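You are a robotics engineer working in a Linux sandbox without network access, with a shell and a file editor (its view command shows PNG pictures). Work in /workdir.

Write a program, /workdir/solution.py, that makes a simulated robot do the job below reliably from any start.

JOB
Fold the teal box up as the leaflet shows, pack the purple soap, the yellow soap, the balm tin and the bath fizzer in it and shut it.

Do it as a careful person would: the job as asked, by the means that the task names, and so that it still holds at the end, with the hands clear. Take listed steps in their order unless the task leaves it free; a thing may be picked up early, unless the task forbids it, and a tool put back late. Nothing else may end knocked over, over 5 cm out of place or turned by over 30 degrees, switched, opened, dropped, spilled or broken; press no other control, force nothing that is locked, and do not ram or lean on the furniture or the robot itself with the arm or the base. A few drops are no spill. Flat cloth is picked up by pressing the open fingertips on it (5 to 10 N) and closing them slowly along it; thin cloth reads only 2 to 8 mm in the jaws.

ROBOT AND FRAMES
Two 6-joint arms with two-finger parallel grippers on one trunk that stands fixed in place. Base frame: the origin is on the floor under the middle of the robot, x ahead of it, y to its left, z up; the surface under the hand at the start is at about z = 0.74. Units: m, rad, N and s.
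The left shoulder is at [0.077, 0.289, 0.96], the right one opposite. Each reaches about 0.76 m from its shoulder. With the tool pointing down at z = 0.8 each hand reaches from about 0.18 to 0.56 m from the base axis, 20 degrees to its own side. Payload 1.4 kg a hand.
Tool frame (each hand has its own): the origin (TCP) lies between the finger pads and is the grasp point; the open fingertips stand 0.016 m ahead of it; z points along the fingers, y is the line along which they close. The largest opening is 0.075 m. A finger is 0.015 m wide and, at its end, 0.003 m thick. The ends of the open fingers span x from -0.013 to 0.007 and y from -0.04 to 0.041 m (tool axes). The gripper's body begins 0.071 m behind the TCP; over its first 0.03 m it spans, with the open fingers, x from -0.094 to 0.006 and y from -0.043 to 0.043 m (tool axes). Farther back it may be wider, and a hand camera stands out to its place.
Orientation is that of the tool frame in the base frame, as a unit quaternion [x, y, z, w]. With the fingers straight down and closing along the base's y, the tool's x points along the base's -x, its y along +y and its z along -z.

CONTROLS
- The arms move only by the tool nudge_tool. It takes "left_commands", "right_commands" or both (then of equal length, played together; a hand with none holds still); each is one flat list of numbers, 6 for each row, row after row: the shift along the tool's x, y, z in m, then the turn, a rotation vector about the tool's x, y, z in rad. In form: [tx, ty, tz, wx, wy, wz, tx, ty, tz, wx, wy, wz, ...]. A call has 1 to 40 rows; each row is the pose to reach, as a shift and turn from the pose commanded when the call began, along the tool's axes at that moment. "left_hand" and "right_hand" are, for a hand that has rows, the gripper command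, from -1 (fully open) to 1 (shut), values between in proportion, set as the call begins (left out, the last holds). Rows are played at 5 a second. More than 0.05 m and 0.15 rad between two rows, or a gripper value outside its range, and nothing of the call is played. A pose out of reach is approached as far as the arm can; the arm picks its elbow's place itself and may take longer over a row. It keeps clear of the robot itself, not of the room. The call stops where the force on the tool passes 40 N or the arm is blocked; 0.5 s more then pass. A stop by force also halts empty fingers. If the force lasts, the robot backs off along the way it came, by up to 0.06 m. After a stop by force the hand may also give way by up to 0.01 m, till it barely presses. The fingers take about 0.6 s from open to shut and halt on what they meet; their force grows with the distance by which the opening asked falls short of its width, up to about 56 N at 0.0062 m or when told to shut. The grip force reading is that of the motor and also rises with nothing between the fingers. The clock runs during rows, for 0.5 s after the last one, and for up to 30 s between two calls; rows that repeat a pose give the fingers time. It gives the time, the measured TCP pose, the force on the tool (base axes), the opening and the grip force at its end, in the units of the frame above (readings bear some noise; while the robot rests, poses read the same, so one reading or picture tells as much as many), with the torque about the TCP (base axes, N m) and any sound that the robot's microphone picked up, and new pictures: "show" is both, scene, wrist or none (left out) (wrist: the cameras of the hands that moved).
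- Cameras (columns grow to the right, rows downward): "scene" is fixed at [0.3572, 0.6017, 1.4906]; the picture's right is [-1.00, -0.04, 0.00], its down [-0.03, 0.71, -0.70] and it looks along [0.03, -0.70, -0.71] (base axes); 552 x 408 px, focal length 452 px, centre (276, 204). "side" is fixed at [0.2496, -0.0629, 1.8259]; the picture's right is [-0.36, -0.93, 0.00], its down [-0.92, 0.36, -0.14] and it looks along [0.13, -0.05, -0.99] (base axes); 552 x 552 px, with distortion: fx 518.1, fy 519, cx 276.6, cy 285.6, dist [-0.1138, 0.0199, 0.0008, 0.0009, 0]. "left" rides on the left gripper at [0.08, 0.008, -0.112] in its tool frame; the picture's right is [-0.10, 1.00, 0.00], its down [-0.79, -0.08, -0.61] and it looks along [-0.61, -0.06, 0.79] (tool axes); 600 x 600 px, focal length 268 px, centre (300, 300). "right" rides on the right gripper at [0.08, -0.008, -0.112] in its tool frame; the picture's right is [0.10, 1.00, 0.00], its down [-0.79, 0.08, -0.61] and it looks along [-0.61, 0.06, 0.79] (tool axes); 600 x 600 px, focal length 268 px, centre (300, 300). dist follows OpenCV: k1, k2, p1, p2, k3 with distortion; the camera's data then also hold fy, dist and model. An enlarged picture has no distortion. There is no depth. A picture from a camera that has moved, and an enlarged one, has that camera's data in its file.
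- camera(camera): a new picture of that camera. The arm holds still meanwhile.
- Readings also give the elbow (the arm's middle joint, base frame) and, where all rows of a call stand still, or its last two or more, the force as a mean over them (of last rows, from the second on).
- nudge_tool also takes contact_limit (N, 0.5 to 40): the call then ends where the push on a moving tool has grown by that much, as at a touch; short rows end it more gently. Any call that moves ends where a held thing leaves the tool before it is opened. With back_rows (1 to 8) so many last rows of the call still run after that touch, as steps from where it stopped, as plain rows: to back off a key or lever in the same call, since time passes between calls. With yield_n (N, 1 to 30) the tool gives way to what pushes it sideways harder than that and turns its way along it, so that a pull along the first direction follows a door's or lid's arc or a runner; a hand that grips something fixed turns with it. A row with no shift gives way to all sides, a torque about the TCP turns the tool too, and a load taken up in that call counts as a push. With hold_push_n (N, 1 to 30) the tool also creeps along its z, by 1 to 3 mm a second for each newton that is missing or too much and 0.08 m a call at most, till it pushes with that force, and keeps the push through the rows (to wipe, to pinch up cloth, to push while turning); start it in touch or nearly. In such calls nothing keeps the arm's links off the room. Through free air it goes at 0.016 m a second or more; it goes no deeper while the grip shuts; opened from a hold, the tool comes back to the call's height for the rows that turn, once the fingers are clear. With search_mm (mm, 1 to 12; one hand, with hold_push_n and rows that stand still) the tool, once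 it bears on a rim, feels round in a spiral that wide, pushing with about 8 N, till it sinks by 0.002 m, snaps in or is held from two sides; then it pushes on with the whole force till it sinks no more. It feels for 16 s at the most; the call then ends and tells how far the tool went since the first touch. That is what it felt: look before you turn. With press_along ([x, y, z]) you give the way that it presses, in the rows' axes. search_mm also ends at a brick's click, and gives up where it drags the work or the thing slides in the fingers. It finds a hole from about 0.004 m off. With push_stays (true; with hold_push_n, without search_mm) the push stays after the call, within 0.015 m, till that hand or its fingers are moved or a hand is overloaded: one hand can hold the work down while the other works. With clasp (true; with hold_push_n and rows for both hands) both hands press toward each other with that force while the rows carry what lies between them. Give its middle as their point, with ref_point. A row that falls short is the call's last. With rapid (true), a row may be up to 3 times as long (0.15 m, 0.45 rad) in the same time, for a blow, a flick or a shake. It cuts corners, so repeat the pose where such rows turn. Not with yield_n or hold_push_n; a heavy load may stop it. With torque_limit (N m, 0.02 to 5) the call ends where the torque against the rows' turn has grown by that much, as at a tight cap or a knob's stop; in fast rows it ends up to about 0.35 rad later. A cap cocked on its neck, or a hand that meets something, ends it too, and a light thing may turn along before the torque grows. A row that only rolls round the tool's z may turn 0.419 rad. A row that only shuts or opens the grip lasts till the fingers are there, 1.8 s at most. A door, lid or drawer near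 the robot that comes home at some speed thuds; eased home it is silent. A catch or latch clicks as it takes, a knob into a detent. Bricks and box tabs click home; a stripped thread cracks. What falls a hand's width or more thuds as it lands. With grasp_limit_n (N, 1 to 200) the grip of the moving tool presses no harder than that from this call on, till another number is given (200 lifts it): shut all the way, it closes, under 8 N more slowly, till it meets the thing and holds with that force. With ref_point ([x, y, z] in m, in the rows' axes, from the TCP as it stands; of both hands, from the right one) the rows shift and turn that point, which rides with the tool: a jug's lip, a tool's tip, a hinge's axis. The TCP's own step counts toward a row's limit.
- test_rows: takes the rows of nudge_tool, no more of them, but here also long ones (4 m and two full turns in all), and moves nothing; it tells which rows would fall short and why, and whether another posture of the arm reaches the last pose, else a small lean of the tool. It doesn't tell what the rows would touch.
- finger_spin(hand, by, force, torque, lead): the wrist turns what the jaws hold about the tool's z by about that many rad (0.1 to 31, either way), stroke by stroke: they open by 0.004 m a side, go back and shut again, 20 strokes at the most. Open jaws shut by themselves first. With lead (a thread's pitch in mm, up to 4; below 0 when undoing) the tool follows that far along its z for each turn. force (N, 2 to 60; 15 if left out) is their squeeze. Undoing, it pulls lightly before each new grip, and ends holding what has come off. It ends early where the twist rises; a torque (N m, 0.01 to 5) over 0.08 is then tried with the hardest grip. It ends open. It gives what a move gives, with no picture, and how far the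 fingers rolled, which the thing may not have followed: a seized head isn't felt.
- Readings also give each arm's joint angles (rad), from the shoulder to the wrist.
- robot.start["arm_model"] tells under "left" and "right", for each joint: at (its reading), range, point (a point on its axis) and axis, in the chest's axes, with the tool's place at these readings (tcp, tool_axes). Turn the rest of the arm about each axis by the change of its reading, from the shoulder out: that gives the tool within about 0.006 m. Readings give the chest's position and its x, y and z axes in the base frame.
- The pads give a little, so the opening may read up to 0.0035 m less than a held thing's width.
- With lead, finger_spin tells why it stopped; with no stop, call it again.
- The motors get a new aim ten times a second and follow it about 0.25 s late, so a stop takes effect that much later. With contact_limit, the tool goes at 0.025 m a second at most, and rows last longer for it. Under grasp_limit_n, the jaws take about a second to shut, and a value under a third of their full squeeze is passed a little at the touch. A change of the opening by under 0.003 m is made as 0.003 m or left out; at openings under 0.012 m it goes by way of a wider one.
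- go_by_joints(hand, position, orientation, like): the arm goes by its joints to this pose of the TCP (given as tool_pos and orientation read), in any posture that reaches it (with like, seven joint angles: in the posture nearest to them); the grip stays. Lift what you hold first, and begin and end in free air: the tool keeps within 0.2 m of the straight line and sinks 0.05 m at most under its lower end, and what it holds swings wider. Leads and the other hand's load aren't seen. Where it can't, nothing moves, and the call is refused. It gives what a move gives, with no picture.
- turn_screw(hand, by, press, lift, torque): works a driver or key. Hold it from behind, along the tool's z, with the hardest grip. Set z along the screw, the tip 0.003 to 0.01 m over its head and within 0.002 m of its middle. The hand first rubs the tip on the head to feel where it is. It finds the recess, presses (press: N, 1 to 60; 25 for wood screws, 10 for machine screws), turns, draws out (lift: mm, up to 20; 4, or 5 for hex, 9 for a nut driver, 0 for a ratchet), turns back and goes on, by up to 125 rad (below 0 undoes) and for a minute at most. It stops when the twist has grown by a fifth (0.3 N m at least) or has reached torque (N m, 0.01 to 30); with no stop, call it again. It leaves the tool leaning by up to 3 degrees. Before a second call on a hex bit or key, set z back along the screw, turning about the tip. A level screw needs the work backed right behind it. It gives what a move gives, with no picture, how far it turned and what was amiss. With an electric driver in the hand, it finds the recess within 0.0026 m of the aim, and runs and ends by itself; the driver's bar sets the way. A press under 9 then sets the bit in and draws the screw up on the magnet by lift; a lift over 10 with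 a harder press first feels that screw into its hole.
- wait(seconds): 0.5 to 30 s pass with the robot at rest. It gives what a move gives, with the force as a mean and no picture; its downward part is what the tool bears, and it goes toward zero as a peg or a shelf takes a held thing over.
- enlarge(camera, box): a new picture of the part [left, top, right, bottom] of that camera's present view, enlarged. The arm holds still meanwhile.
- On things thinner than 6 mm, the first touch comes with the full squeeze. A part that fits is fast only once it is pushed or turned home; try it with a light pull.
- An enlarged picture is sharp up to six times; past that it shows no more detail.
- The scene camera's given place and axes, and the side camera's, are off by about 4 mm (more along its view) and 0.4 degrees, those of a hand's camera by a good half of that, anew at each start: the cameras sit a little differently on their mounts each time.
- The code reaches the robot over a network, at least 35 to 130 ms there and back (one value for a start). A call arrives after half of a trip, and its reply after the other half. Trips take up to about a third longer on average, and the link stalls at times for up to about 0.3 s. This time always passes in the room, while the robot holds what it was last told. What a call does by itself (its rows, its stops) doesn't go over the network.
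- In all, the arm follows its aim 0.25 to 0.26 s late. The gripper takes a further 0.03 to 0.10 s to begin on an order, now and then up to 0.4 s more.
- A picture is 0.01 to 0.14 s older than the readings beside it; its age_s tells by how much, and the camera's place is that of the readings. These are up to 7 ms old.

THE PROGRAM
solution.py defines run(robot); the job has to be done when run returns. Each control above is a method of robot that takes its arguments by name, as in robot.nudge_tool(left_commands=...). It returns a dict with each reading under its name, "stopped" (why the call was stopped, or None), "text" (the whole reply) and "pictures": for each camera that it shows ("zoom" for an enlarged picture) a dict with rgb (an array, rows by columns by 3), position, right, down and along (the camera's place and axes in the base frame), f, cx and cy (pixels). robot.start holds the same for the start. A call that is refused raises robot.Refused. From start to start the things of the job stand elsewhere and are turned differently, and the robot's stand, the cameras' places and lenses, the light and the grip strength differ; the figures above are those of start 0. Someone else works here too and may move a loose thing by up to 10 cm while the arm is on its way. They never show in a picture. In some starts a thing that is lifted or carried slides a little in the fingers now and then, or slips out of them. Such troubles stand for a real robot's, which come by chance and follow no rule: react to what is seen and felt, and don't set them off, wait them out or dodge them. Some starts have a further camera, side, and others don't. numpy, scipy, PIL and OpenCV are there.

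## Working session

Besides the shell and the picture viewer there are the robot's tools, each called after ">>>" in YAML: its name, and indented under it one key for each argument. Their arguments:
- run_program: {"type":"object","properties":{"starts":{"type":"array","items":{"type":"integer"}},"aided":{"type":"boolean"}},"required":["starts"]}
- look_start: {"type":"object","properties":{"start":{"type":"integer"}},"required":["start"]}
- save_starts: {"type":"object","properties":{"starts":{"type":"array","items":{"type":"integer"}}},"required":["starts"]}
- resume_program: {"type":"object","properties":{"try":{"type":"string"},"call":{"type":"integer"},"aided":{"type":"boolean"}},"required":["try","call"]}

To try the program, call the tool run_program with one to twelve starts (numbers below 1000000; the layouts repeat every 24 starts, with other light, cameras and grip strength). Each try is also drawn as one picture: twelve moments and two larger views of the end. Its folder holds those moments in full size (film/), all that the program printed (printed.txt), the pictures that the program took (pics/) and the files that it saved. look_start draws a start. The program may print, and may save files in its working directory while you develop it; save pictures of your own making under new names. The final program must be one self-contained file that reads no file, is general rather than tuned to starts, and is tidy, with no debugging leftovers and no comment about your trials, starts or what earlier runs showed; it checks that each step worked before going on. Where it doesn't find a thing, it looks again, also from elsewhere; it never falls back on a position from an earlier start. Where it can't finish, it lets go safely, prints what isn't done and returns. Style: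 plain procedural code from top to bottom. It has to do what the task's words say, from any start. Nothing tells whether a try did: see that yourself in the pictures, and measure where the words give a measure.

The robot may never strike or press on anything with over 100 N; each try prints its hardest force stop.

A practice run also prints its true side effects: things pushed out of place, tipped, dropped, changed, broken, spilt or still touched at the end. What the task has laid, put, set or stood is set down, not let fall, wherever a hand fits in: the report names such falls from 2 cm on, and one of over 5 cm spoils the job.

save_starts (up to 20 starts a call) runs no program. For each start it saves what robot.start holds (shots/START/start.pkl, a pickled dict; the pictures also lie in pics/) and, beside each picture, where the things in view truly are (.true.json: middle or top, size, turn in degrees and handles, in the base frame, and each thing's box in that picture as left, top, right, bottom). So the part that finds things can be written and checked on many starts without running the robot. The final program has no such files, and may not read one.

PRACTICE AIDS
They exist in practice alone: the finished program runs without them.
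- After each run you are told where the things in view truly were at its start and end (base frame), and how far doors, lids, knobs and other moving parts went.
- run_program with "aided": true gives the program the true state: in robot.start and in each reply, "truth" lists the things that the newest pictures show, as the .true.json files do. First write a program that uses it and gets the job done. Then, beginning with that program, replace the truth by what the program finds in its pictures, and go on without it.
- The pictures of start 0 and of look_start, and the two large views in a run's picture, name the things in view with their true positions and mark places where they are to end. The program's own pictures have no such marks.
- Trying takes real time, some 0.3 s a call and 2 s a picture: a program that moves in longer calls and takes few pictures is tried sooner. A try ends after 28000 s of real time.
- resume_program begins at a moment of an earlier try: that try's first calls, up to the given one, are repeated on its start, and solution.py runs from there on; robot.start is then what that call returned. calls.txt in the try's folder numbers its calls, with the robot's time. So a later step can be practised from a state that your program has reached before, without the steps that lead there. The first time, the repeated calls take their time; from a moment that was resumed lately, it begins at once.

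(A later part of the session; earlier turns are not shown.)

```bash
cd /workdir; cat src/b_see.py src/bb_things.py
```

```text
# ---------------------------------------------------------------- the box as a model
# Box frame: origin in the middle of the base, on the card's middle plane; x toward the lid, y to the left.

HALF = 0.00135  # half the card's thickness


def mirrored(points):
    return points + [(x, -y) for x, y in points[::-1]]


def panel(parent, point, axis, corners):
    """A panel of the flat blank (given in mm) with points along the edges of both its faces."""
    p = np.array(corners) / 1000
    if np.sum(p[:, 0] * np.roll(p[:, 1], -1) - p[:, 1] * np.roll(p[:, 0], -1)) < 0:
        p = p[::-1]
    rim, along = [], []
    for a, b in zip(p, np.roll(p, -1, 0)):
        length = np.linalg.norm(b - a)
        count = max(1, round(length / 0.005))
        for z in (HALF, -HALF):
            rim += [[*(a + (b - a) * (i + 0.5) / count), z] for i in range(count)]
            along += [[*((b - a) / length), 0]] * count
    grid = np.mgrid[-0.17:0.3:0.014, -0.133:0.135:0.014].reshape(2, -1).T
    face = [[*g, 0] for g in grid if cv2.pointPolygonTest(np.float32(p * 1000), tuple(g * 1000), False) > 0]
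    return SimpleNamespace(parent=parent, point=np.array([*point, 0]) / 1000, axis=np.array([*axis, 0.0]),
                           corners=p, rim=np.array(rim), along=np.array(along), face=np.array(face).reshape(-1, 3))


def blank():
    panels = {
        'base': panel(None, (0, 0), (1, 0), mirrored([(-76.5, 91.5), (76.5, 91.5)])),
        'front': panel('base', (-76.5, 0), (0, 1), mirrored([(-119.5, 92.5), (-76.5, 92.5)])),
        'top': panel('front', (-119.5, 0), (0, 1), mirrored([(-126.5, 92.5), (-119.5, 92.5)])),
        'inner': panel('top', (-126.5, 0), (0, 1), mirrored(
            [(-167.5, 33), (-170.3, 33), (-170.3, 67), (-167.5, 67), (-167.5, 85.5), (-126.5, 88.5)])),
        'back': panel('base', (76.5, 0), (0, -1), mirrored([(76.5, 91.5), (120.5, 91.5)])),
        'lid': panel('back', (120.5, 0), (0, -1), mirrored([(120.5, 88), (263.5, 88)])),
        'tuck': panel('lid', (263.5, 0), (0, -1), mirrored([(263.5, 82), (298.6, 70.5)]))}
    wall = [(-74.4, 91.5), (74.4, 91.5), (74.4, 134.4), (-74.4, 134.4)]
    ear = [(73.3, 95), (124, 95), (124, 123), (105, 132.8), (73.3, 132.8)]
    wing = [(126.5, 88), (127.5, 94), (132, 101), (142.5, 109), (164, 122), (243.6, 122), (257, 88)]
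    for h, s in SIGN.items():
        panels[h + ' side'] = panel('base', (0, 91.5 * s), (s, 0), [(x, s * y) for x, y in wall])
        panels[h + ' front ear'] = panel(h + ' side', (-73.3, 0), (0, 1), [(-x, s * y) for x, y in ear])
        panels[h + ' back ear'] = panel(h + ' side', (73.3, 0), (0, -1), [(x, s * y) for x, y in ear])
        panels[h + ' wing'] = panel('lid', (0, 88 * s), (s, 0), [(x, s * y) for x, y in wing])
    return panels


PANELS = blank()


def box_frame(place=None):
    x, y, yaw = S.place if place is None else place
    return pose(turn([0, 0, yaw]), [x, y, TABLE + HALF])


def panel_poses(place, folds):
    poses = {'base': box_frame(place)}
    for name, p in PANELS.items():
        if p.parent:
            R = turn(p.axis * np.radians(folds.get(name, 0)))
            poses[name] = poses[p.parent] @ pose(R, p.point - R @ p.point)
    return poses


# ---------------------------------------------------------------- pictures

GRIPPER = np.s_[380:, 105:525]  # the part of a hand camera's picture that shows the gripper's body


def make_view(h, picture):
    """A hand camera's picture, colour-balanced on the card and sorted into card, background and the rest."""
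    rgb = cv2.GaussianBlur(picture['rgb'].astype(np.float32), (0, 0), 0.7)
    total = rgb.sum(2) + 12
    card = ((rgb[..., 1] - rgb[..., 0]) / total > 0.12) & ((rgb[..., 2] - rgb[..., 0]) / total > 0.08)
    if h not in S.balance and card.sum() > 3000:
        S.balance[h] = np.float32([40, 80, 74] / np.median(rgb[card], 0))
    rgb *= S.balance.get(h, 1)
    red, green, blue = cv2.split(rgb)
    total = red + green + blue + 12
    teal = np.minimum(green - red, 1.3 * (blue - red)) / total
    clear = (teal < 0.03) & ((((red - blue) / total > 0.125) & (total > 100)) | (total > 260))
    clear[GRIPPER] = False
    given = pose(np.c_[picture['right'], picture['down'], picture['along']], picture['position'])
    return SimpleNamespace(hand=h, rgb=rgb, red=red, teal=teal, clear=np.float32(clear),
                           vote=np.float32(teal > 0.1) - clear, f=picture['f'],
                           centre=np.array([picture['cx'], picture['cy']]), q=link_joints(h),
                           mount=np.linalg.inv(reading(h)) @ given, error=np.zeros(6))


def take_views(hands=HANDS):
    return [make_view(h, S.robot.camera(camera=h)['pictures'][h]) for h in hands]


def camera_pose(view, calibration=None):
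    c = S.calibration[view.hand] if calibration is None else calibration
    return nudged(true_pose(view.hand, view.q, c) @ pose(turn(c[12:]), c[9:12]) @ view.mount, view.error)


def nudged(C, e):
    return pose(turn(e[3:]) @ C[:3, :3], C[:3, 3] + e[:3])


def project(view, C, points):
    d = (points - C[:3, 3]) @ C[:3, :3]
    return d[..., :2] / np.maximum(d[..., 2:], 0.001) * view.f + view.centre


def lookup(image, uv):
    u, v = np.float32(uv[..., 0] - 0.5), np.float32(uv[..., 1] - 0.5)
    return cv2.remap(image, u, v, cv2.INTER_LINEAR, borderMode=cv2.BORDER_CONSTANT)


def in_front(corners, near=0.02):
    """The part of a polygon, in camera axes, that lies in front of the camera."""
    if corners[:, 2].min() >= near:
        return corners
    kept = []
    for a, b in zip(corners, np.roll(corners, -1, 0)):
        if a[2] >= near:
            kept.append(a)
        if (a[2] >= near) != (b[2] >= near):
            kept.append(a + (b - a) * (near - a[2]) / (b[2] - a[2]))
    return np.array(kept)


def silhouette(view, C, poses):
    mask = np.zeros(view.red.shape, np.uint8)
    inverse = np.linalg.inv(C)
    for name, M in poses.items():
        A = inverse @ M
        for z in (HALF, -HALF):
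            d = in_front(PANELS[name].corners @ A[:3, :2].T + z * A[:3, 2] + A[:3, 3])
            if len(d) > 2:
                uv = d[:, :2] / d[:, 2:] * view.f + view.centre - 0.5
                cv2.fillPoly(mask, [np.int32(np.round(uv * 16))], 1, shift=4)
    return mask


def find_edges(view, C, poses, reach):
    """For points on the model's outline: their panel, their place on it, the edge seen near by, its normal."""
    names = list(poses)
    which = np.concatenate([[i] * len(PANELS[n].rim) for i, n in enumerate(names)])
    local = np.concatenate([PANELS[n].rim for n in names])
    points = np.concatenate([apply(poses[n], PANELS[n].rim) for n in names])
    twins = np.concatenate([apply(poses[n], PANELS[n].rim * [1, 1, -1]) for n in names])
    along = np.concatenate([PANELS[n].along @ poses[n][:3, :3].T for n in names])
    uv = project(view, C, points)
    t = project(view, C, points + 0.001 * along) - uv
    normal = np.c_[t[:, 1], -t[:, 0]] / (np.linalg.norm(t, axis=1, keepdims=True) + 1e-12)
    mask = silhouette(view, C, poses)
    size = np.array(mask.shape[::-1])

    def covered(distance):
        q = np.clip(uv + distance * normal, 0, size - 1).astype(int)
        return mask[q[:, 1], q[:, 0]] > 0

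    normal[covered(2) & ~covered(-2)] *= -1
    keep = covered(-2) & ~covered(2) & ~covered(5) & ~covered(8) & (uv > 4).all(1) & (uv < size - 4).all(1)
    keep &= ((points - C[:3, 3]) @ C[:3, 2] > 0.03) & (((project(view, C, twins) - uv) * normal).sum(1) <= 0)
    which, local, uv, normal = which[keep], local[keep], uv[keep], normal[keep]
    if not keep.any():
        return which, local, uv, normal
    s = np.arange(-reach - 9, reach + 5)
    line = uv[:, None] + s[None, :, None] * normal[:, None]
    teal, clear, red = (lookup(image, line) for image in (view.teal, view.clear, view.red))
    k = np.arange(9, len(s) - 4)
    good = (np.max([teal[:, k - d] for d in (2, 3, 5, 7, 9)], 0) > 0.1) & (clear[:, k - 3] < 0.5)
    good &= (clear[:, k + 3] > 0.5) & (clear[:, k + 4] > 0.5)
    rise = np.pad(red[:, 2:] - red[:, :-2], ((0, 0), (1, 1)))
    score = good * rise[:, k] * np.exp(-0.5 * (s[k] / (reach + 1)) ** 2)
    row, best = np.arange(len(uv)), k[score.argmax(1)]
    a, b, c = rise[row, best - 1], rise[row, best], rise[row, best + 1]
    offset = s[best] + np.clip(0.5 * (a - c) / np.minimum(a - 2 * b + c, -1e-3), -1, 1)
    found = score.max(1) > 5
    return which[found], local[found], (uv + offset[:, None] * normal)[found], normal[found]


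def pose_stack(state, hinges):
    folds = {**S.folds, **dict(zip(hinges, np.degrees(state[3:])))}
    return panel_poses(state[:3], folds)


def fit(views, hinges=(), spread=(0.01, 0.01, 0.06), calibrate=None, reaches=(20, 14, 9, 6, 4, 3)):
    """Fit the box's place, the given hinges and, if a prior is given, the arms' calibration to the outline."""
    n = 3 + len(hinges)
    x = np.concatenate([S.place, np.radians([S.folds[k] for k in hinges]), *S.calibration.values(),
                        np.zeros(6 * len(views))])
    sigma = np.concatenate([spread, np.full(len(hinges), 0.15), *[calibrate or [1e-7] * 15] * 2,
                            ([0.0012] * 3 + [0.004] * 3) * len(views)])
    start = x.copy()
    for view in views:
        view.error = np.zeros(6)
    for reach in reaches:
        poses = pose_stack(x[:n], hinges)
        edges = [find_edges(view, camera_pose(view), poses, reach) for view in views]
        for _ in range(2):
            stacks = [np.array(list(pose_stack(x[:n] + d, hinges).values())) for d in [0, *1e-5 * np.eye(n)]]
            H, g = np.diag(sigma ** -2.0), (x - start) / sigma ** 2
            for i, (view, (which, local, uv, normal)) in enumerate(zip(views, edges)):
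                C = camera_pose(view)
                points = [np.einsum('nij,nj->ni', A[which, :3, :3], local) + A[which, :3, 3] for A in stacks]
                cameras = [nudged(C, d) for d in 1e-5 * np.eye(6)]
                columns = [*range(n), *range(n + 30 + 6 * i, n + 36 + 6 * i)]
                if calibrate:
                    cameras += [camera_pose(view, S.calibration[view.hand] + d) for d in 1e-5 * np.eye(15)]
                    columns += list(n + 15 * HANDS.index(view.hand) + np.arange(15))
                seen = [project(view, C, p) for p in points] + [project(view, D, points[0]) for D in cameras]
                misses = ((np.array(seen) - uv) * normal).sum(2)
                J, scale = (misses[1:] - misses[0]).T / 1e-5, max(0.7, reach / 4)
                weight = 1 / (scale ** 2 + misses[0] ** 2)
                H[np.ix_(columns, columns)] += J.T @ (J * weight[:, None])
                g[columns] += J.T @ (weight * misses[0])
                view.matches = int(np.sum(np.abs(misses[0]) < 1))
            x = x - np.linalg.solve(H, g)
            S.calibration = {h: x[n + 15 * i:n + 15 * i + 15] for i, h in enumerate(HANDS)}
            for i, view in enumerate(views):
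                view.error = x[n + 30 + 6 * i:n + 36 + 6 * i]
    S.place = x[:3]
    S.folds.update(zip(hinges, np.degrees(x[3:n])))


def agreement(views):
    """The share of the model's silhouette, as far as it isn't hidden, in which card is seen."""
    poses = panel_poses(S.place, S.folds)
    inside = [cv2.erode(silhouette(v, camera_pose(v), poses), np.ones((11, 11), np.uint8)) > 0 for v in views]
    votes = np.concatenate([cv2.medianBlur(np.uint8(v.vote + 1), 15)[mask] - 1.0 for v, mask in zip(views, inside)])
    return np.sum(votes > 0) / (np.sum(votes != 0) + 1)


def search_place(views, reach, swing):
    """Coarse search for the box's place round the one last known."""
    poses = panel_poses((0, 0, 0), S.folds)
    points = np.concatenate([apply(poses[n], PANELS[n].face) for n in PANELS])
    for step in (0.02, 0.006):
        shifts = np.mgrid[-reach:reach + 1e-6:step, -reach:reach + 1e-6:step].reshape(2, -1).T + S.place[:2]
        best = []
        for yaw in S.place[2] + np.arange(-swing, swing + 1e-6, 5 * step):
            trial = points @ turn([0, 0, yaw]).T + np.c_[shifts, np.zeros(len(shifts))][:, None]
            score = sum(lookup(v.vote, project(v, camera_pose(v), trial)).sum(1) for v in views)
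            best.append((score.max(), *shifts[score.argmax()], yaw))
        S.place = np.array(max(best)[1:])
        reach, swing = 0.024, 0.12


def cover(views, folds):
    """The pixels of card, less those of background, within the silhouette of the box folded like this."""
    poses = panel_poses(S.place, folds)
    return sum(np.sum(v.vote[silhouette(v, camera_pose(v), poses) > 0]) for v in views)


def search_folds(views, hinges):
    """Coarse search for the angles of these hinges, leaning to the expected ones."""
    expected = dict(S.folds)
    for name in list(hinges) * min(2, len(hinges)):
        S.folds[name] = max([expected[name], *range(0, 121, 6)],
                            key=lambda angle: cover(views, {**S.folds, name: angle}) - 1.5 * abs(angle - expected[name]))


def mask_things(view):
    """Take the things to pack and the inside of the tray out of a view, so that they aren't mistaken for the table."""
    shapes = [(THINGS[name].seen * [1.3, 1.4, 1]) @ turn([0, 0, yaw]).T + [x, y, TABLE]
              for name, (x, y, yaw) in S.things.items()]
    if S.folds['inner'] > 45:
        shapes.append(apply(box_frame(), outline(0.14, 0.17, 0.005, (0.022,))))
    inverse = np.linalg.inv(camera_pose(view))
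    for points in shapes:
        d = in_front(apply(inverse, np.r_[points, points - [0, 0, 0.02]]))
        if len(d) > 2:
            hull = cv2.convexHull(np.int32(d[:, :2] / d[:, 2:] * view.f + view.centre))
            cv2.fillConvexPoly(view.clear, hull, 0)
    view.vote = np.float32(view.teal > 0.1) - view.clear


def locate(views, hinges=()):
    """Update the box's place and these hinges from the views; False if the model doesn't match them."""
    place, folds = S.place, dict(S.folds)
    for view in views:
        mask_things(view)
    for reach, swing in ((0, 0), (0.06, 0.3), (0.16, 0.8)):
        S.place, S.folds = place, dict(folds)
        if reach:
            search_place(views, reach, swing)
        fit(views, reaches=(20, 14, 9))
        search_folds(views, hinges)
        fit(views, hinges, reaches=(14, 9, 6, 4, 3))
        if agreement(views) > 0.95 and sum(v.matches for v in views) > 60:
            return True
    S.place, S.folds = place, folds
    return False


def mount_error(views):
    """How far the camera is from its given place on the hand, judged by where it shows the open fingertips."""
    view = views[0]
    finger = np.mean([v.vote != 0 for v in views], 0) < 0.4
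    tips = []
    for u, v in project(view, view.mount, np.array([[0.006, 0.039, 0.016], [0.006, -0.039, 0.016]])).astype(int):
        rows, columns = np.nonzero(finger[v - 12:v + 25, u - 15:u + 15])
        if len(rows) < 60:
            return np.zeros(3)
        tips.append([u - 14.5 + np.average(columns, weights=np.clip(rows[30] + 1 - rows, 0, None)),
                     v - 11.5 + rows[:30].mean()])
    rays = np.c_[(tips - view.centre) / view.f, [1, 1]] @ view.mount[:3, :3].T
    rays /= rays[:, 2:]
    seen = view.mount[:3, 3] + rays.mean(0) * 0.078 / (rays[0, 1] - rays[1, 1])
    return np.clip([0.0046, -0.0002, 0.0113] - seen, -0.007, 0.007)


def calibrate(views):
    """Find the flat blank and, with it as the target, each arm's joint, base and camera errors."""
    S.place, S.folds = np.array([0.4, 0.0, 0.0]), {name: 0.0 for name in PANELS}
    S.calibration = {h: np.zeros(15) for h in HANDS}
    for h in HANDS:
        S.calibration[h][9:12] = mount_error([v for v in views if v.hand == h])
    search_place(views[:4], 0.2, 1.2)
    prior = [0.03] * 6 + [0.006] * 3 + [0.001] * 3 + [0.004] * 3
    fit(views, spread=(0.03, 0.03, 0.2), calibrate=prior, reaches=(45, 35, 25, 18, 12, 8, 5, 4, 3))
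    return all(agreement([v]) > 0.9 for v in views) and np.median([v.matches for v in views]) > 60


# ---------------------------------------------------------------- the things to pack, in pictures

def outline(length, width, radius, heights):
    """Points round a thing with rounded corners, at these heights above its foot."""
    points = []
    for angle in np.arange(7.5, 360, 15):
        way = np.array(cos_sin(angle))
        points += [[*(np.sign(way) * [length / 2 - radius, width / 2 - radius] + radius * way), z] for z in heights]
    return np.array(points)


THINGS = {
    'purple soap': SimpleNamespace(width=0.042, long=True, seen=outline(0.0635, 0.0395, 0.004, (0.002, 0.021))),
    'yellow soap': SimpleNamespace(width=0.042, long=True, seen=outline(0.0635, 0.0395, 0.004, (0.002, 0.021))),
    'balm tin': SimpleNamespace(width=0.043, long=False, seen=outline(0.043, 0.043, 0.0215, (0.02,))),
    'bath fizzer': SimpleNamespace(width=0.046, long=False, seen=outline(0.045, 0.045, 0.0225, (0.002, 0.023)))}
WAYS = np.array(cos_sin(np.arange(0, 360, 15)))


def colour_masks(view):
    """Where each thing's colour is in a view, and where there is bare table or card."""
    logs = np.log(view.rgb + 4)
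    red, blue = logs[..., 0] - logs[..., 1], logs[..., 2] - logs[..., 1]
    green = view.rgb[..., 1]
    wood = (red > 0.1) & (red < 0.33) & (blue < -0.28) & (blue > -0.65) & (green > 30)
    card = view.teal > 0.08
    light = np.float32(wood * green + card * 1.3 * green)
    light = (cv2.blur(light, (91, 91)) + 1) / (cv2.blur(np.float32(wood | card), (91, 91)) + 0.01)
    return {'purple soap': (blue > 0.1) & (red > 0.08),
            'yellow soap': (blue < -0.78) & (green > 0.5 * light),
            'balm tin': (blue > -0.27) & (np.abs(red - 0.04) < 0.13) & (green > light),
            'bath fizzer': (red > 0.25) & (blue > -0.22) & (blue < 0.1) & (green > 0.4 * light),
            'wood': wood, 'ground': wood | card}


def on_level(view, C, uv, z):
    """The point at this height that a pixel shows."""
    ray = C[:3, :3] @ [*(uv - view.centre) / view.f, 1]
    return C[:3, 3] + ray * (z - C[2, 3]) / min(ray[2], -0.01)


def fit_thing(view, C, name, hull):
    """The place (x, y, yaw) at which the thing has this outline in the view, and the misfit in metres."""
    start = on_level(view, C, hull.mean(0), TABLE + 0.015)
    scale = (start - C[:3, 3]) @ C[:3, 2] / view.f
    target = (hull @ WAYS).max(0)

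    def misses(x):
        points = THINGS[name].seen @ turn([0, 0, x[2]]).T + [x[0], x[1], TABLE]
        return scale * ((project(view, C, points) @ WAYS).max(0) - target)

    x = min(([*start[:2], yaw] for yaw in np.arange(0, 3.1, 0.26)), key=lambda x: np.std(misses(x)))
    for _ in range(4):
        J = np.array([(misses(x + d) - misses(x)) / 1e-4 for d in 1e-4 * np.eye(3)]).T
        x = x - np.linalg.solve(J.T @ J + 1e-5 * np.eye(3), J.T @ misses(x))
    return x, np.sqrt(np.mean(misses(x) ** 2)), scale


def spot_things(views):
    """The best sighting of each thing that lies in full view on the table or the card."""
    best = {}
    for view in views:
        C, masks = camera_pose(view), colour_masks(view)
        for name in THINGS:
            mask = cv2.morphologyEx(np.uint8(masks[name]), cv2.MORPH_CLOSE, np.ones((5, 5), np.uint8))
            for contour in cv2.findContours(mask, cv2.RETR_EXTERNAL, cv2.CHAIN_APPROX_SIMPLE)[0]:
                hull = cv2.convexHull(contour)
                if not 100 < cv2.contourArea(hull) < 30000 or hull.min() < 2 or hull.max() > len(mask) - 3:
                    continue
                hull = hull[:, 0] + 0.5
                place, misfit, scale = fit_thing(view, C, name, hull)
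                ring = hull[(hull @ WAYS).argmax(0)] + WAYS.T * 0.007 / scale
                free = lookup(np.float32(masks['ground']), ring[None]).mean()
                doubt = misfit + 2 * scale + 0.008 * (1 - free)
                if misfit < 0.0023 and free > 0.75 and 0.1 < place[0] < 0.8 and doubt < best.get(name, [1])[0]:
                    best[name] = doubt, place
    return {name: place for name, (_, place) in best.items()}
```

```bash
cd /workdir; cat src/e_carry.py dev/harness.py dev/geo.py dev/m.sh dev/b.sh dev/l.sh dev/s.sh dev/main.py; ls runs | tail -8; ls runs/076*; tail -40 runs/076*/printed.txt
```

```text
# ---------------------------------------------------------------- moving the things

PAD = np.array([-0.003, 0.0, 0.009])  # the middle of a grip on a thing, in the tool frame
PARKING = {'left': [(0.29, 0.44), (0.39, 0.44), (0.29, 0.54), (0.39, 0.54)],
           'right': [(0.28, -0.37), (0.38, -0.37), (0.28, -0.47), (0.38, -0.47)]}
SLOTS = {'left': [(0.031, 0.042), (0.031, -0.034)], 'right': [(-0.02, 0.042), (-0.02, -0.034)]}


def find_thing(name):
    """Look for a thing from above both sides of the table, and from elsewhere if it isn't there."""
    for R, place in ((DOWN, (0.38, 0.30, 0.97)), (Ry(-30) @ DOWN, (0.52, 0.2, 0.95)),
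                     (Rz(-60) @ DOWN, (0.33, 0.42, 0.94)), (Rz(-90) @ DOWN, (0.36, 0.12, 0.94)),
                     (Rz(40) @ Ry(-20) @ DOWN, (0.46, 0.36, 0.95)), (DOWN, (0.44, 0.12, 0.93)),
                     (DOWN, (0.30, 0.14, 0.95))):
        seen = spot_things(views_from(R, place))
        S.things.update(seen)
        if name in seen:
            return
    raise Failed(f'the {name} was not found')


def grasp(place, camera, lean, height=0.0):
    """The fingers round a thing at this place, with the camera toward `camera` degrees."""
    R = Rz(camera - 180) @ DOWN @ Ry(lean)
    return pose(R, [place[0], place[1], TABLE + 0.014 + height] - R @ PAD)


def best_camera(h, name, place, lean, aligned):
    """The cost and the camera's direction of the handiest grasp at a place; `aligned` keeps it along the yaw."""
    inward = 180 + np.degrees(np.arctan2(place[1] - 0.3 * SIGN[h], place[0] - 0.06))
    rolls = (np.degrees(place[2]) - inward + 90) % 180 - 90 + np.array([-180, 0, 180]) if aligned else range(-120, 121, 10)

    def cost(roll):
        M = grasp(place, inward + roll, lean)
        margin = min(reach_margin(h, M), reach_margin(h, shifted(M, [0, 0, 0.07])))
        ahead = apply(M, [CAMERA, BODY])[:, 0]
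        tips = apply(M, [[0, 0.043, 0], [0, -0.043, 0]])[:, :2]
        room = min([np.linalg.norm(tips - p[:2], axis=1).min() for n, p in S.things.items() if n != name] + [0.05])
        return (0.02 * abs(roll) + 100 * (abs(roll) > 150) + 3 * max(0, 4 - margin) + 0.2 * max(0, 18 - margin)
                + 1000 * (max(0, 0.18 - ahead.min()) + 0.05 - room) + 100 * (h == 'right') * max(0, ahead.max() - 0.48))

    return min((cost(roll), inward + roll) for roll in rolls)


def plan_carry(h, name, goal, packing):
    """The lean of the hand and the camera's directions at the start and at the goal."""
    plans = []
    for lean in (0,) if packing else (0, 15, -15, 30, -30):
        first = best_camera(h, name, S.things[name], lean, THINGS[name].long)
        last = best_camera(h, name, goal, lean, THINGS[name].long or packing)
        plans.append((first[0] + last[0] + 0.1 * abs(lean), lean, first[1], last[1]))
    return min(plans)[1:]


def look_at(h, name):
    """Measure a thing from where the hand hovers, or else search for it. Tells how far it is from where it was."""
    place = S.things[name]
    seen = spot_things(take_views([h]))
    S.things.update(seen)
    if name not in seen:
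        LOG('!!UNSEEN', name)
        find_thing(name)
        return np.inf
    return np.linalg.norm(seen[name][:2] - place[:2])


def pick_up(h, name, goal, packing):
    """Look at the thing from close by and grip it. Gives the plan for carrying it."""
    lean, camera, _ = plan_carry(h, name, goal, packing)
    move({h: grasp(S.things[name], camera, lean, 0.07)}, {h: OPEN}, by_joints=True, linger=1)
    if look_at(h, name) > 0.015:
        raise Failed(f'the {name} has been moved')
    lean, camera, last = plan_carry(h, name, goal, packing)
    move({h: grasp(S.things[name], camera, lean, 0.06)}, by_joints=True)
    move({h: grasp(S.things[name], camera, lean)}, step=0.02, linger=1)
    move({}, {h: SHUT}, linger=3, grasp_limit_n=15)
    LOG('gripped', name, S.things[name], lean, round(camera), round(last), jaws(h))
    if abs(jaws(h) - THINGS[name].width) > 0.006:
        raise Failed(f'the {name} is not between the fingers')
    return lean, camera, last


def carry(h, name, goal, gate=None):
    """Carry a thing low over the table and set it down at the goal (x, y, yaw).

    A gate is the way into the box: a point outside it, a point inside it and the height between them."""
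    lean, first, last = pick_up(h, name, goal, gate is not None)
    start, steps = S.things[name], np.linspace(0, 1, 9)
    places = start[:2] + steps[:, None] * ((gate[0] if gate else goal)[:2] - start[:2])
    crowded = any(np.linalg.norm(places - p[:2], axis=1).min() < 0.08 for n, p in S.things.items() if n != name)
    path = [grasp(p, first + t * (last - first), lean, 0.034 if crowded else 0.014) for p, t in zip(places, steps)]
    if gate:
        path += [grasp(p, last, lean, gate[2]) for p in (gate[0], gate[0], gate[1], goal)]
    move({h: path}, step=0.025)
    move({h: grasp(goal, last, lean, 0.002 if gate else -0.001)}, step=0.012, linger=1)
    LOG('down', name, jaws(h), apply(where(h), PAD), felt(h).round(1))
    move({}, {h: THINGS[name].width + 0.011}, linger=1, grasp_limit_n=200)
    move({h: grasp(goal, last, lean, 0.08)}, step=0.025)
    S.things[name] = goal
    move({}, {h: OPEN}, linger=1)
    off = look_at(h, name)
    LOG('lies', name, off)


def parked(name):
    x, y, _ = S.things[name]
    return x < 0.42 and (y > 0.41 or y < -0.34)


def park(name):
    """Move a thing to the side, out of the way of the box."""
    if name not in S.things:
        find_thing(name)
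    if not parked(name):
        h = 'left' if S.things[name][1] > 0 else 'right'
        others = np.array([p[:2] for n, p in S.things.items() if n != name] + [(0, 0)])
        place = max(PARKING[h], key=lambda p: min(0.09, np.linalg.norm(others - p, axis=1).min()))
        carry(h, name, np.array([*place, 0.0]))
        go_home()
    if not parked(name):
        raise Failed(f'the {name} could not be moved aside')


def packed(name):
    x, y, _ = apply(np.linalg.inv(box_frame()), [*S.things[name][:2], TABLE])
    return abs(x) < 0.05 and abs(y) < 0.065


def pack(name):
    """Put a thing in a free quarter of the box: over the front wall from the right, between the ears from the left."""
    place_box(TURNED_PLACE, 0.025)
    if not packed(name):
        B, h = box_frame(), 'left' if S.things[name][1] > S.place[1] else 'right'
        others = np.array([p[:2] for n, p in S.things.items() if n != name])
        x, y = max(SLOTS[h] + SLOTS[OTHER[h]],
                   key=lambda p: min(0.045, np.linalg.norm(others - apply(B, [*p, 0])[:2], axis=1).min()))
        lane, height = (0, 0.036) if h == 'left' else (y, 0.05)
        goal = np.array([*apply(B, [x, y, 0])[:2], S.place[2] + np.pi / 2])
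        move({OTHER[h]: aside(OTHER[h])}, by_joints=True)
        carry(h, name, goal, (apply(B, [0.125 * SIGN[h], lane, 0]), apply(B, [x, lane, 0]), height))
    if not packed(name):
        raise Failed(f'the {name} is not in the box')


import pickle, os, traceback
np.set_printoptions(precision=4, suppress=True, linewidth=200)
def LOG(*a):
    with open('log.txt','a') as f: print('%.0f'%S.reply['t'],*[round(float(x),3) if isinstance(x,(float,np.floating)) else x for x in a],file=f)
class Spy:
    def __init__(s,r,n=0): s.r=r; s.n=n; s.start=r.start; s.Refused=r.Refused; s.truth={}; s.take(r.start)
    def take(s,r):
        if 'truth' in r: s.fresh={('tuck' if 'flap' in t['name'] else t['name'].replace('teal box ','').replace('teal ','').replace('lid wing','wing')):t for t in r['truth']}; s.truth.update(s.fresh)
    def __getattr__(s,k):
        def f(**kw):
            r=getattr(s.r,k)(**kw); s.n+=1; s.take(r)
            if k in('nudge_tool','wait'):
                if r['stopped'] or 'out of reach' in r['text']:
                    LOG('!!STOP',s.n,r['stopped'],[l[-110:] for l in r['text'].split('\n') if 'reach' in l]); S.stops=getattr(S,'stops',0)+1
                    if S.stops>getattr(S,'max_stops',8): raise RuntimeError('stops')
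                for l in r['text'].split('\n'):
                    if any(w in l.lower() for w in('sound','click','thud','crack','heard')): LOG('!!',l[:150])
            return r
        return f
def TRUE(cam,*names):
    if not S.robot.truth: return None
    S.robot.camera(camera=cam); f=S.robot.fresh
    return ' '.join('%s=%s'%(''.join(w[0] for w in n.split()) if ' ' in n else n,f[n].get('now',f[n].get('centre')) if n in f else '?') for n in names)
def ALL(tag=''):
    if not S.robot.truth: return
    t={}
    for c in ('left','right','scene'): S.robot.camera(camera=c); t.update(S.robot.fresh)
    LOG(tag,' '.join('%s=%s'%(''.join(w[0] for w in n.split()) if ' ' in n else n,v['now']) for n,v in sorted(t.items()) if 'now' in v and abs(v['now'])>0.5),[t['box'][k] for k in('centre','yaw','tilt')] if 'box' in t else '')
def SNAP(tag,cams=('scene',),half=90,at=(0,0,0.04)):
    for c in cams:
        if c in HANDS: im=S.robot.camera(camera=c)['pictures'][c]['rgb']
        else:
            p=S.robot.start['pictures'].get(c) or S.fixed.get(c)
            if p is None: continue
            d=apply(box_frame(),at)-p['position']; z=d@p['along']; u,v=p['cx']+p['f']*(d@p['right'])/z,p['cy']+p['f']*(d@p['down'])/z
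            im=S.robot.enlarge(camera=c,box=[int(max(0,u-half)),int(max(0,v-half*.74)),int(min(552,u+half)),int(min(408 if c=='scene' else 552,v+half*.74))])['pictures']['zoom']['rgb']
        S.snaps=getattr(S,'snaps',0)+1
        cv2.imwrite('snap%02d_%s_%s.png'%(S.snaps,tag,c[:2]),im[...,::-1])
def CHECK(name):
    pickle.dump(({k:v for k,v in vars(S).items() if k not in('robot','reply','snaps')},S.robot.n,S.robot.truth),open('ck_'+name+'.pkl','wb')); LOG('== checkpoint',name,'call',S.robot.n)
def START(robot,ck=None):
    begin(Spy(robot)); S.fixed={c:{k:v for k,v in p.items() if k!='rgb'} for c,p in robot.start['pictures'].items()}
    if ck:
        d,n,t=pickle.load(open('/workdir/runs/'+ck+'.pkl','rb')); vars(S).update(d); S.robot.n=n; S.robot.truth={**t,**S.robot.truth}
def run(robot):
    try: main(robot)
    except Exception: LOG(traceback.format_exc()[-900:])
def ZOOM(h,tag,point,half=30):
    p=S.robot.camera(camera=h)['pictures'][h]; d=apply(reading(h),point)-p['position']; z=d@p['along']; u,v=p['cx']+p['f']*(d@p['right'])/z,p['cy']+p['f']*(d@p['down'])/z
    im=S.robot.enlarge(camera=h,box=[int(u-half),int(v-half),int(u+half),int(v+half)])['pictures']['zoom']['rgb']
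    S.snaps=getattr(S,'snaps',0)+1; cv2.imwrite('snap%02d_%s.png'%(S.snaps,tag),im[...,::-1])
_play = play_rows
def play_rows(rows, gap, options):
    for h, r in rows.items():
        q = np.array(r); over = np.maximum(JOINT_LOW - q, q - JOINT_HIGH).max(0)
        if over.max() > -0.02: LOG('!!LIMIT', h, 'joint', int(over.argmax()) + 1, round(float(np.degrees(over.max())), 1), 'call', S.robot.n + 1, traceback.extract_stack()[-3].name)
    _play(rows, gap, options)
_locate = locate
def locate(views, hinges=()):
    import copy
    before = copy.deepcopy({k: v for k, v in vars(S).items() if k not in ('robot', 'reply')})
    raw = copy.deepcopy(views)
    ok = _locate(views, hinges)
    a = agreement(views) if ok else 0
    if not ok or a < 0.975 or sum(v.matches for v in views) < 80:
        LOG('!!LOOK', ok, a, [v.matches for v in views], 'call', S.robot.n)
        if not ok: pickle.dump((before, raw, hinges), open('look%d.pkl' % S.robot.n, 'wb'))
    return ok

FRONT = ('front wall', 'wall top', 'inner wall')
LID = ('back wall', 'lid', 'tuck', 'left wing', 'right wing')
def TELL(tag):
    LOG(tag, jaws('right'), TRUE('right', *FRONT, 'left side', 'right side', 'left front ear', 'right front ear'), in_hinge('right', hinge('front'), -jaws('right') / 2 - 0.002), felt('right').round(1))
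def TELL_LID(tag):
    LOG(tag, TRUE('left', 'back wall', 'lid', 'tuck'), in_hinge('right', hinge('front'), 0.017), felt('right').round(1))
import sys, pickle, glob
exec(''.join(open(f).read() for f in sorted(glob.glob('/workdir/src/*.py'))))
np.set_printoptions(precision=4, suppress=True, linewidth=200)
from scipy.spatial.distance import cdist
def LOG(*a): pass
def nominal(place):
    S.calibration={h:np.zeros(15) for h in HANDS}; S.place=np.array(place); S.folds={n:0.0 for n in PANELS}
def seg(a,b,r,n=6): return [(*(np.array(a)+t*(np.array(b)-np.array(a))),r) for t in np.linspace(0,1,n)]
_HB={}
def hand_balls(M,gap=0.0):
    if gap not in _HB:
        L=[]
        for y in (-0.038,0,0.038):
            for z in (-0.076,-0.1): L+=seg((-0.089,y,z),(0.001,y,z),0.006,5)
        L+=seg((-0.044,0,-0.125),(-0.044,0,-0.2),0.034,4)
        L+=seg((0,0,-0.1),(0.08,0,-0.118),0.008,5)+[(0.085,0,-0.118,0.018)]
        for s in (1,-1):
            L+=seg((0.004,s*(gap/2+0.001),0.014),(0.002,s*(gap/2+0.022),-0.066),0.003,7)+seg((-0.003,s*(gap/2+0.001),0.014),(-0.088,s*(gap/2+0.022),-0.066),0.003,9)
            L+=seg((0.002,s*(gap/2+0.022),-0.066),(-0.088,s*(gap/2+0.022),-0.066),0.004,5)
        _HB[gap]=np.array(L)
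    L=_HB[gap].copy(); L[:,:3]=apply(M,L[:,:3]); return L
def body_clear(h,M,gap=0.0):
    b=balls(h,M,gap)[15:]; d=np.maximum(0,np.c_[b[:,0]-0.14,np.abs(b[:,2]-0.89)-0.03]); return (np.linalg.norm(d,axis=1)-b[:,3]).min()
def balls(h,M,gap=0.0):
    q=ik(h,M); s=SIGN[h]; A=turn([0,0,-s*q[0]]); o=np.array([0.06,0.3*s,0.96])
    a=[q[1],q[1]+q[2]-BEND,q[1]+q[2]+q[3]]; d=[A@[np.sin(t),0,np.cos(t)] for t in a]
    p0=o+A@[0.02,0,0]; p1=p0+UPPER*d[0]; p2=p1+FORE*d[1]; p3=p2+WRIST*d[2]
    fwd=A@[-np.cos(a[2]),0,np.sin(a[2])]; lat=A@[0,1,0]
    L=seg(p0,p1,0.04)+seg(p1,p2,0.035,9)+seg(p2-0.02*lat,p2+0.02*lat,0.036,3)+seg(p3,p3+0.075*fwd,0.034,4)+seg(p2,p3+0.04*fwd,0.025,4)
    return np.r_[np.array(L),hand_balls(M,gap)]
def clearance(ML,MR,gl=0.0,gr=0.0):
    a,b=balls('left',ML,gl),balls('right',MR,gr); D=cdist(a[:,:3],b[:,:3])-a[:,3:]-b[:,3]
    return D.min()
def wall_clear(M,gap=0.0,names=('front','inner','left side','right side','left back ear','right back ear')):
    P=panel_poses(S.place,S.folds); pts=np.concatenate([apply(P[n],PANELS[n].rim) for n in names]); b=hand_balls(M,gap)
    return (cdist(pts,b[:,:3])-b[:,3]).min()
def tray():
    S.folds.update({'front':90,'top':90,'inner':90,**{h+e:90 for h in HANDS for e in (' side',' front ear',' back ear')}})
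#!/bin/bash
# m.sh  (main on stdin)
cat > /workdir/dev/main.py; cat /workdir/src/*.py /workdir/dev/harness.py /workdir/dev/main.py > /workdir/solution.py; python3 -m py_compile /workdir/solution.py && python3 -m pyflakes /workdir/solution.py 2>/dev/null | grep undefined
#!/bin/bash
cat /workdir/src/*.py /workdir/dev/harness.py /workdir/dev/main.py > /workdir/solution.py; python3 -m py_compile /workdir/solution.py && python3 -m pyflakes /workdir/solution.py 2>/dev/null | grep undefined; true
#!/bin/bash
n=$(ls -d /workdir/runs/* | tail -1 | xargs basename | cut -d_ -f1)
for d in /workdir/runs/${n}_*; do echo "## $d"; cat $d/log.txt; done
#!/bin/bash
# contact sheet of the last run's snaps: s.sh cols size [glob]
n=$(ls -d /workdir/runs/* | tail -1 | xargs basename | cut -d_ -f1)
python3 /workdir/dev/sheet.py /tmp/s.png $1 $2 1.4 /workdir/runs/${n}_*/snap${3:-*}.png
def main(robot):
    START(robot,'075_start1/ck_lock_front')
    pack_things()
    shut_lid()
    ALL('end')
069_start0
070_start1
071_start1
072_start0
073_start1
074_start1
075_start1
076_start1
calls.txt
ck_packed.pkl
film
film.png
log.txt
pics
printed.txt
solution.py
```

```bash
cd /workdir; cat runs/076_start1/log.txt; tail -30 runs/076_start1/calls.txt | cut -c1-220
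```

```text
483 found [ 0.3765 -0.0595  1.5846] {}
493 gripped bath fizzer [ 0.2774 -0.3742  0.2099] 0 161 181 0.045
499 down bath fizzer 0.045 [ 0.3316 -0.0777  0.7554] [ 0.4 -0.6  0.8]
502 lies bath fizzer 0.003
504 found [ 0.3764 -0.0595  1.5835] {}
515 gripped yellow soap [ 0.4005 -0.3897  2.6499] 0 152 181 0.042
522 down yellow soap 0.042 [ 0.4069 -0.0776  0.7546] [ 0.1 -0.8  1. ]
526 lies yellow soap 0.002
528 found [ 0.3765 -0.0593  1.5839] {}
539 gripped purple soap [0.3904 0.4392 0.0103] 0 181 181 0.042
546 down purple soap 0.042 [ 0.3314 -0.0281  0.7561] [0.  0.1 0.6]
550 lies purple soap 0.005
553 found [ 0.3763 -0.0595  1.5847] {}
564 gripped balm tin [ 0.2908  0.4407 -0.1239] 0 211 181 0.042
570 down balm tin 0.042 [ 0.4107 -0.0261  0.7587] [-0.1 -0.3 -0.9]
574 lies balm tin 0.007
574 == checkpoint packed call 391
576 found [ 0.3767 -0.0597  1.5851] {'right wing': 0}
582 !!LOOK True 1.0 [79] call 397
591 squeezed right wing 0.065 [ 0.0276 -0.0071]
596 !!FAILED fold_lid_flap ['right wing'] the finger slid off the right wing
604 found [ 0.3723 -0.0549  1.6423] {'right wing': 6}
610 !!LOOK True 0.998 [74] call 414
618 squeezed right wing 0.066 [ 0.0289 -0.0069]
624 rolled right wing 0.053 rw=36.8
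630 !!LOOK True 1.0 [69] call 428
630 creased right wing 9.512 rw=12.7
650 far rw=150.0 [-0.0253  0.0103] [-6.1 -0.2 -1.8] [  0.7  -0.1 -24.8]
660 set right wing True 98.226 [ 0.3683 -0.0539  1.6912] rw=91.9
666 found [ 0.3688 -0.055   1.6894] {'left wing': -1}
679 squeezed left wing 0.067 [ 0.0366 -0.0045]
685 rolled left wing 0.059 lw=37.4
690 creased left wing 10.952 lw=14.8
690 !!STOP 471 None ["ched as far as the arm can: row 8 (row 8: the arm would meet the robot's body; short by 0.003 m and 0.017 rad)"]
692 !!FAILED fold_lid_flap ['left wing'] a move was cut short
701 found [ 0.3681 -0.0553  1.6864] {'left wing': 13}
705 !!STOP 481 None ["ed as far as the arm can: row 12 (row 12: the arm would meet the robot's body; short by 0.014 m and 0.017 rad)"]
709 !!FAILED fold_lid_flap ['left wing'] a move was cut short
717 found [ 0.3679 -0.0553  1.687 ] {'left wing': 13}
722 !!STOP 491 None ["ed as far as the arm can: row 12 (row 12: the arm would meet the robot's body; short by 0.013 m and 0.017 rad)"]
725 !!FAILED fold_lid_flap ['left wing'] a move was cut short
733 found [ 0.3682 -0.0557  1.6859] {'left wing': 14}
738 !!STOP 501 None ["ed as far as the arm can: row 12 (row 12: the arm would meet the robot's body; short by 0.013 m and 0.017 rad)"]
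741 !!FAILED fold_lid_flap ['left wing'] a move was cut short
741 ~~~^^^^^^^^^^^^^^^^^^^^^
  File "solution.py", line 711, in persist
    return step(*args)
  File "solution.py", line 1295, in fold_lid_flap
    fold_over('left', name, *flap, *fold)
    ~~~~~~~~~^^^^^^^^^^^^^^^^^^^^^^^^^^^^
  File "solution.py", line 919, in fold_over
    move({h: finger(width + 0.01, 0.06), g: pin(g, hold, 0.07)}, {h: gap, g: SHUT}, by_joints=True)
    ~~~~^^^^^^^^^^^^^^^^^^^^^^^^^^^^^^^^^^^^^^^^^^^^^^^^^^^^^^^^^^^^^^^^^^^^^^^^^^^^^^^^^^^^^^^^^^^
  File "solution.py", line 225, in move
    play_rows({h: r + r[-1:] * linger for h, r in rows.items()}, gap, options)
    ~~~~~~~~~^^^^^^^^^^^^^^^^^^^^^^^^^^^^^^^^^^^^^^^^^^^^^^^^^^^^^^^^^^^^^^^^^
  File "solution.py", line 1497, in play_rows
    _play(rows, gap, options)
    ~~~~~^^^^^^^^^^^^^^^^^^^^
  File "solution.py", line 207, in play_rows
    raise Failed('a move was cut short')
<run_path>.Failed: a move was cut short

472 693.7 s nudge_tool
473 694.7 s nudge_tool
474 698.4 s nudge_tool
475 699.2 s go_by_joints
476 700.1 s go_by_joints
477 701.0 s nudge_tool
478 701.1 s camera
479 701.3 s camera
480 705.4 s nudge_tool
481 708.6 s nudge_tool
482 710.0 s nudge_tool
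483 711.0 s nudge_tool
484 714.6 s nudge_tool
485 715.4 s go_by_joints
486 716.2 s go_by_joints
487 717.2 s nudge_tool
488 717.3 s camera
489 717.4 s camera
490 721.6 s nudge_tool
491 724.6 s nudge_tool
492 726.1 s nudge_tool
493 727.0 s nudge_tool
494 730.6 s nudge_tool
495 731.4 s go_by_joints
496 732.2 s go_by_joints
497 733.2 s nudge_tool
498 733.3 s camera
499 733.5 s camera
500 737.7 s nudge_tool
501 740.7 s nudge_tool
```

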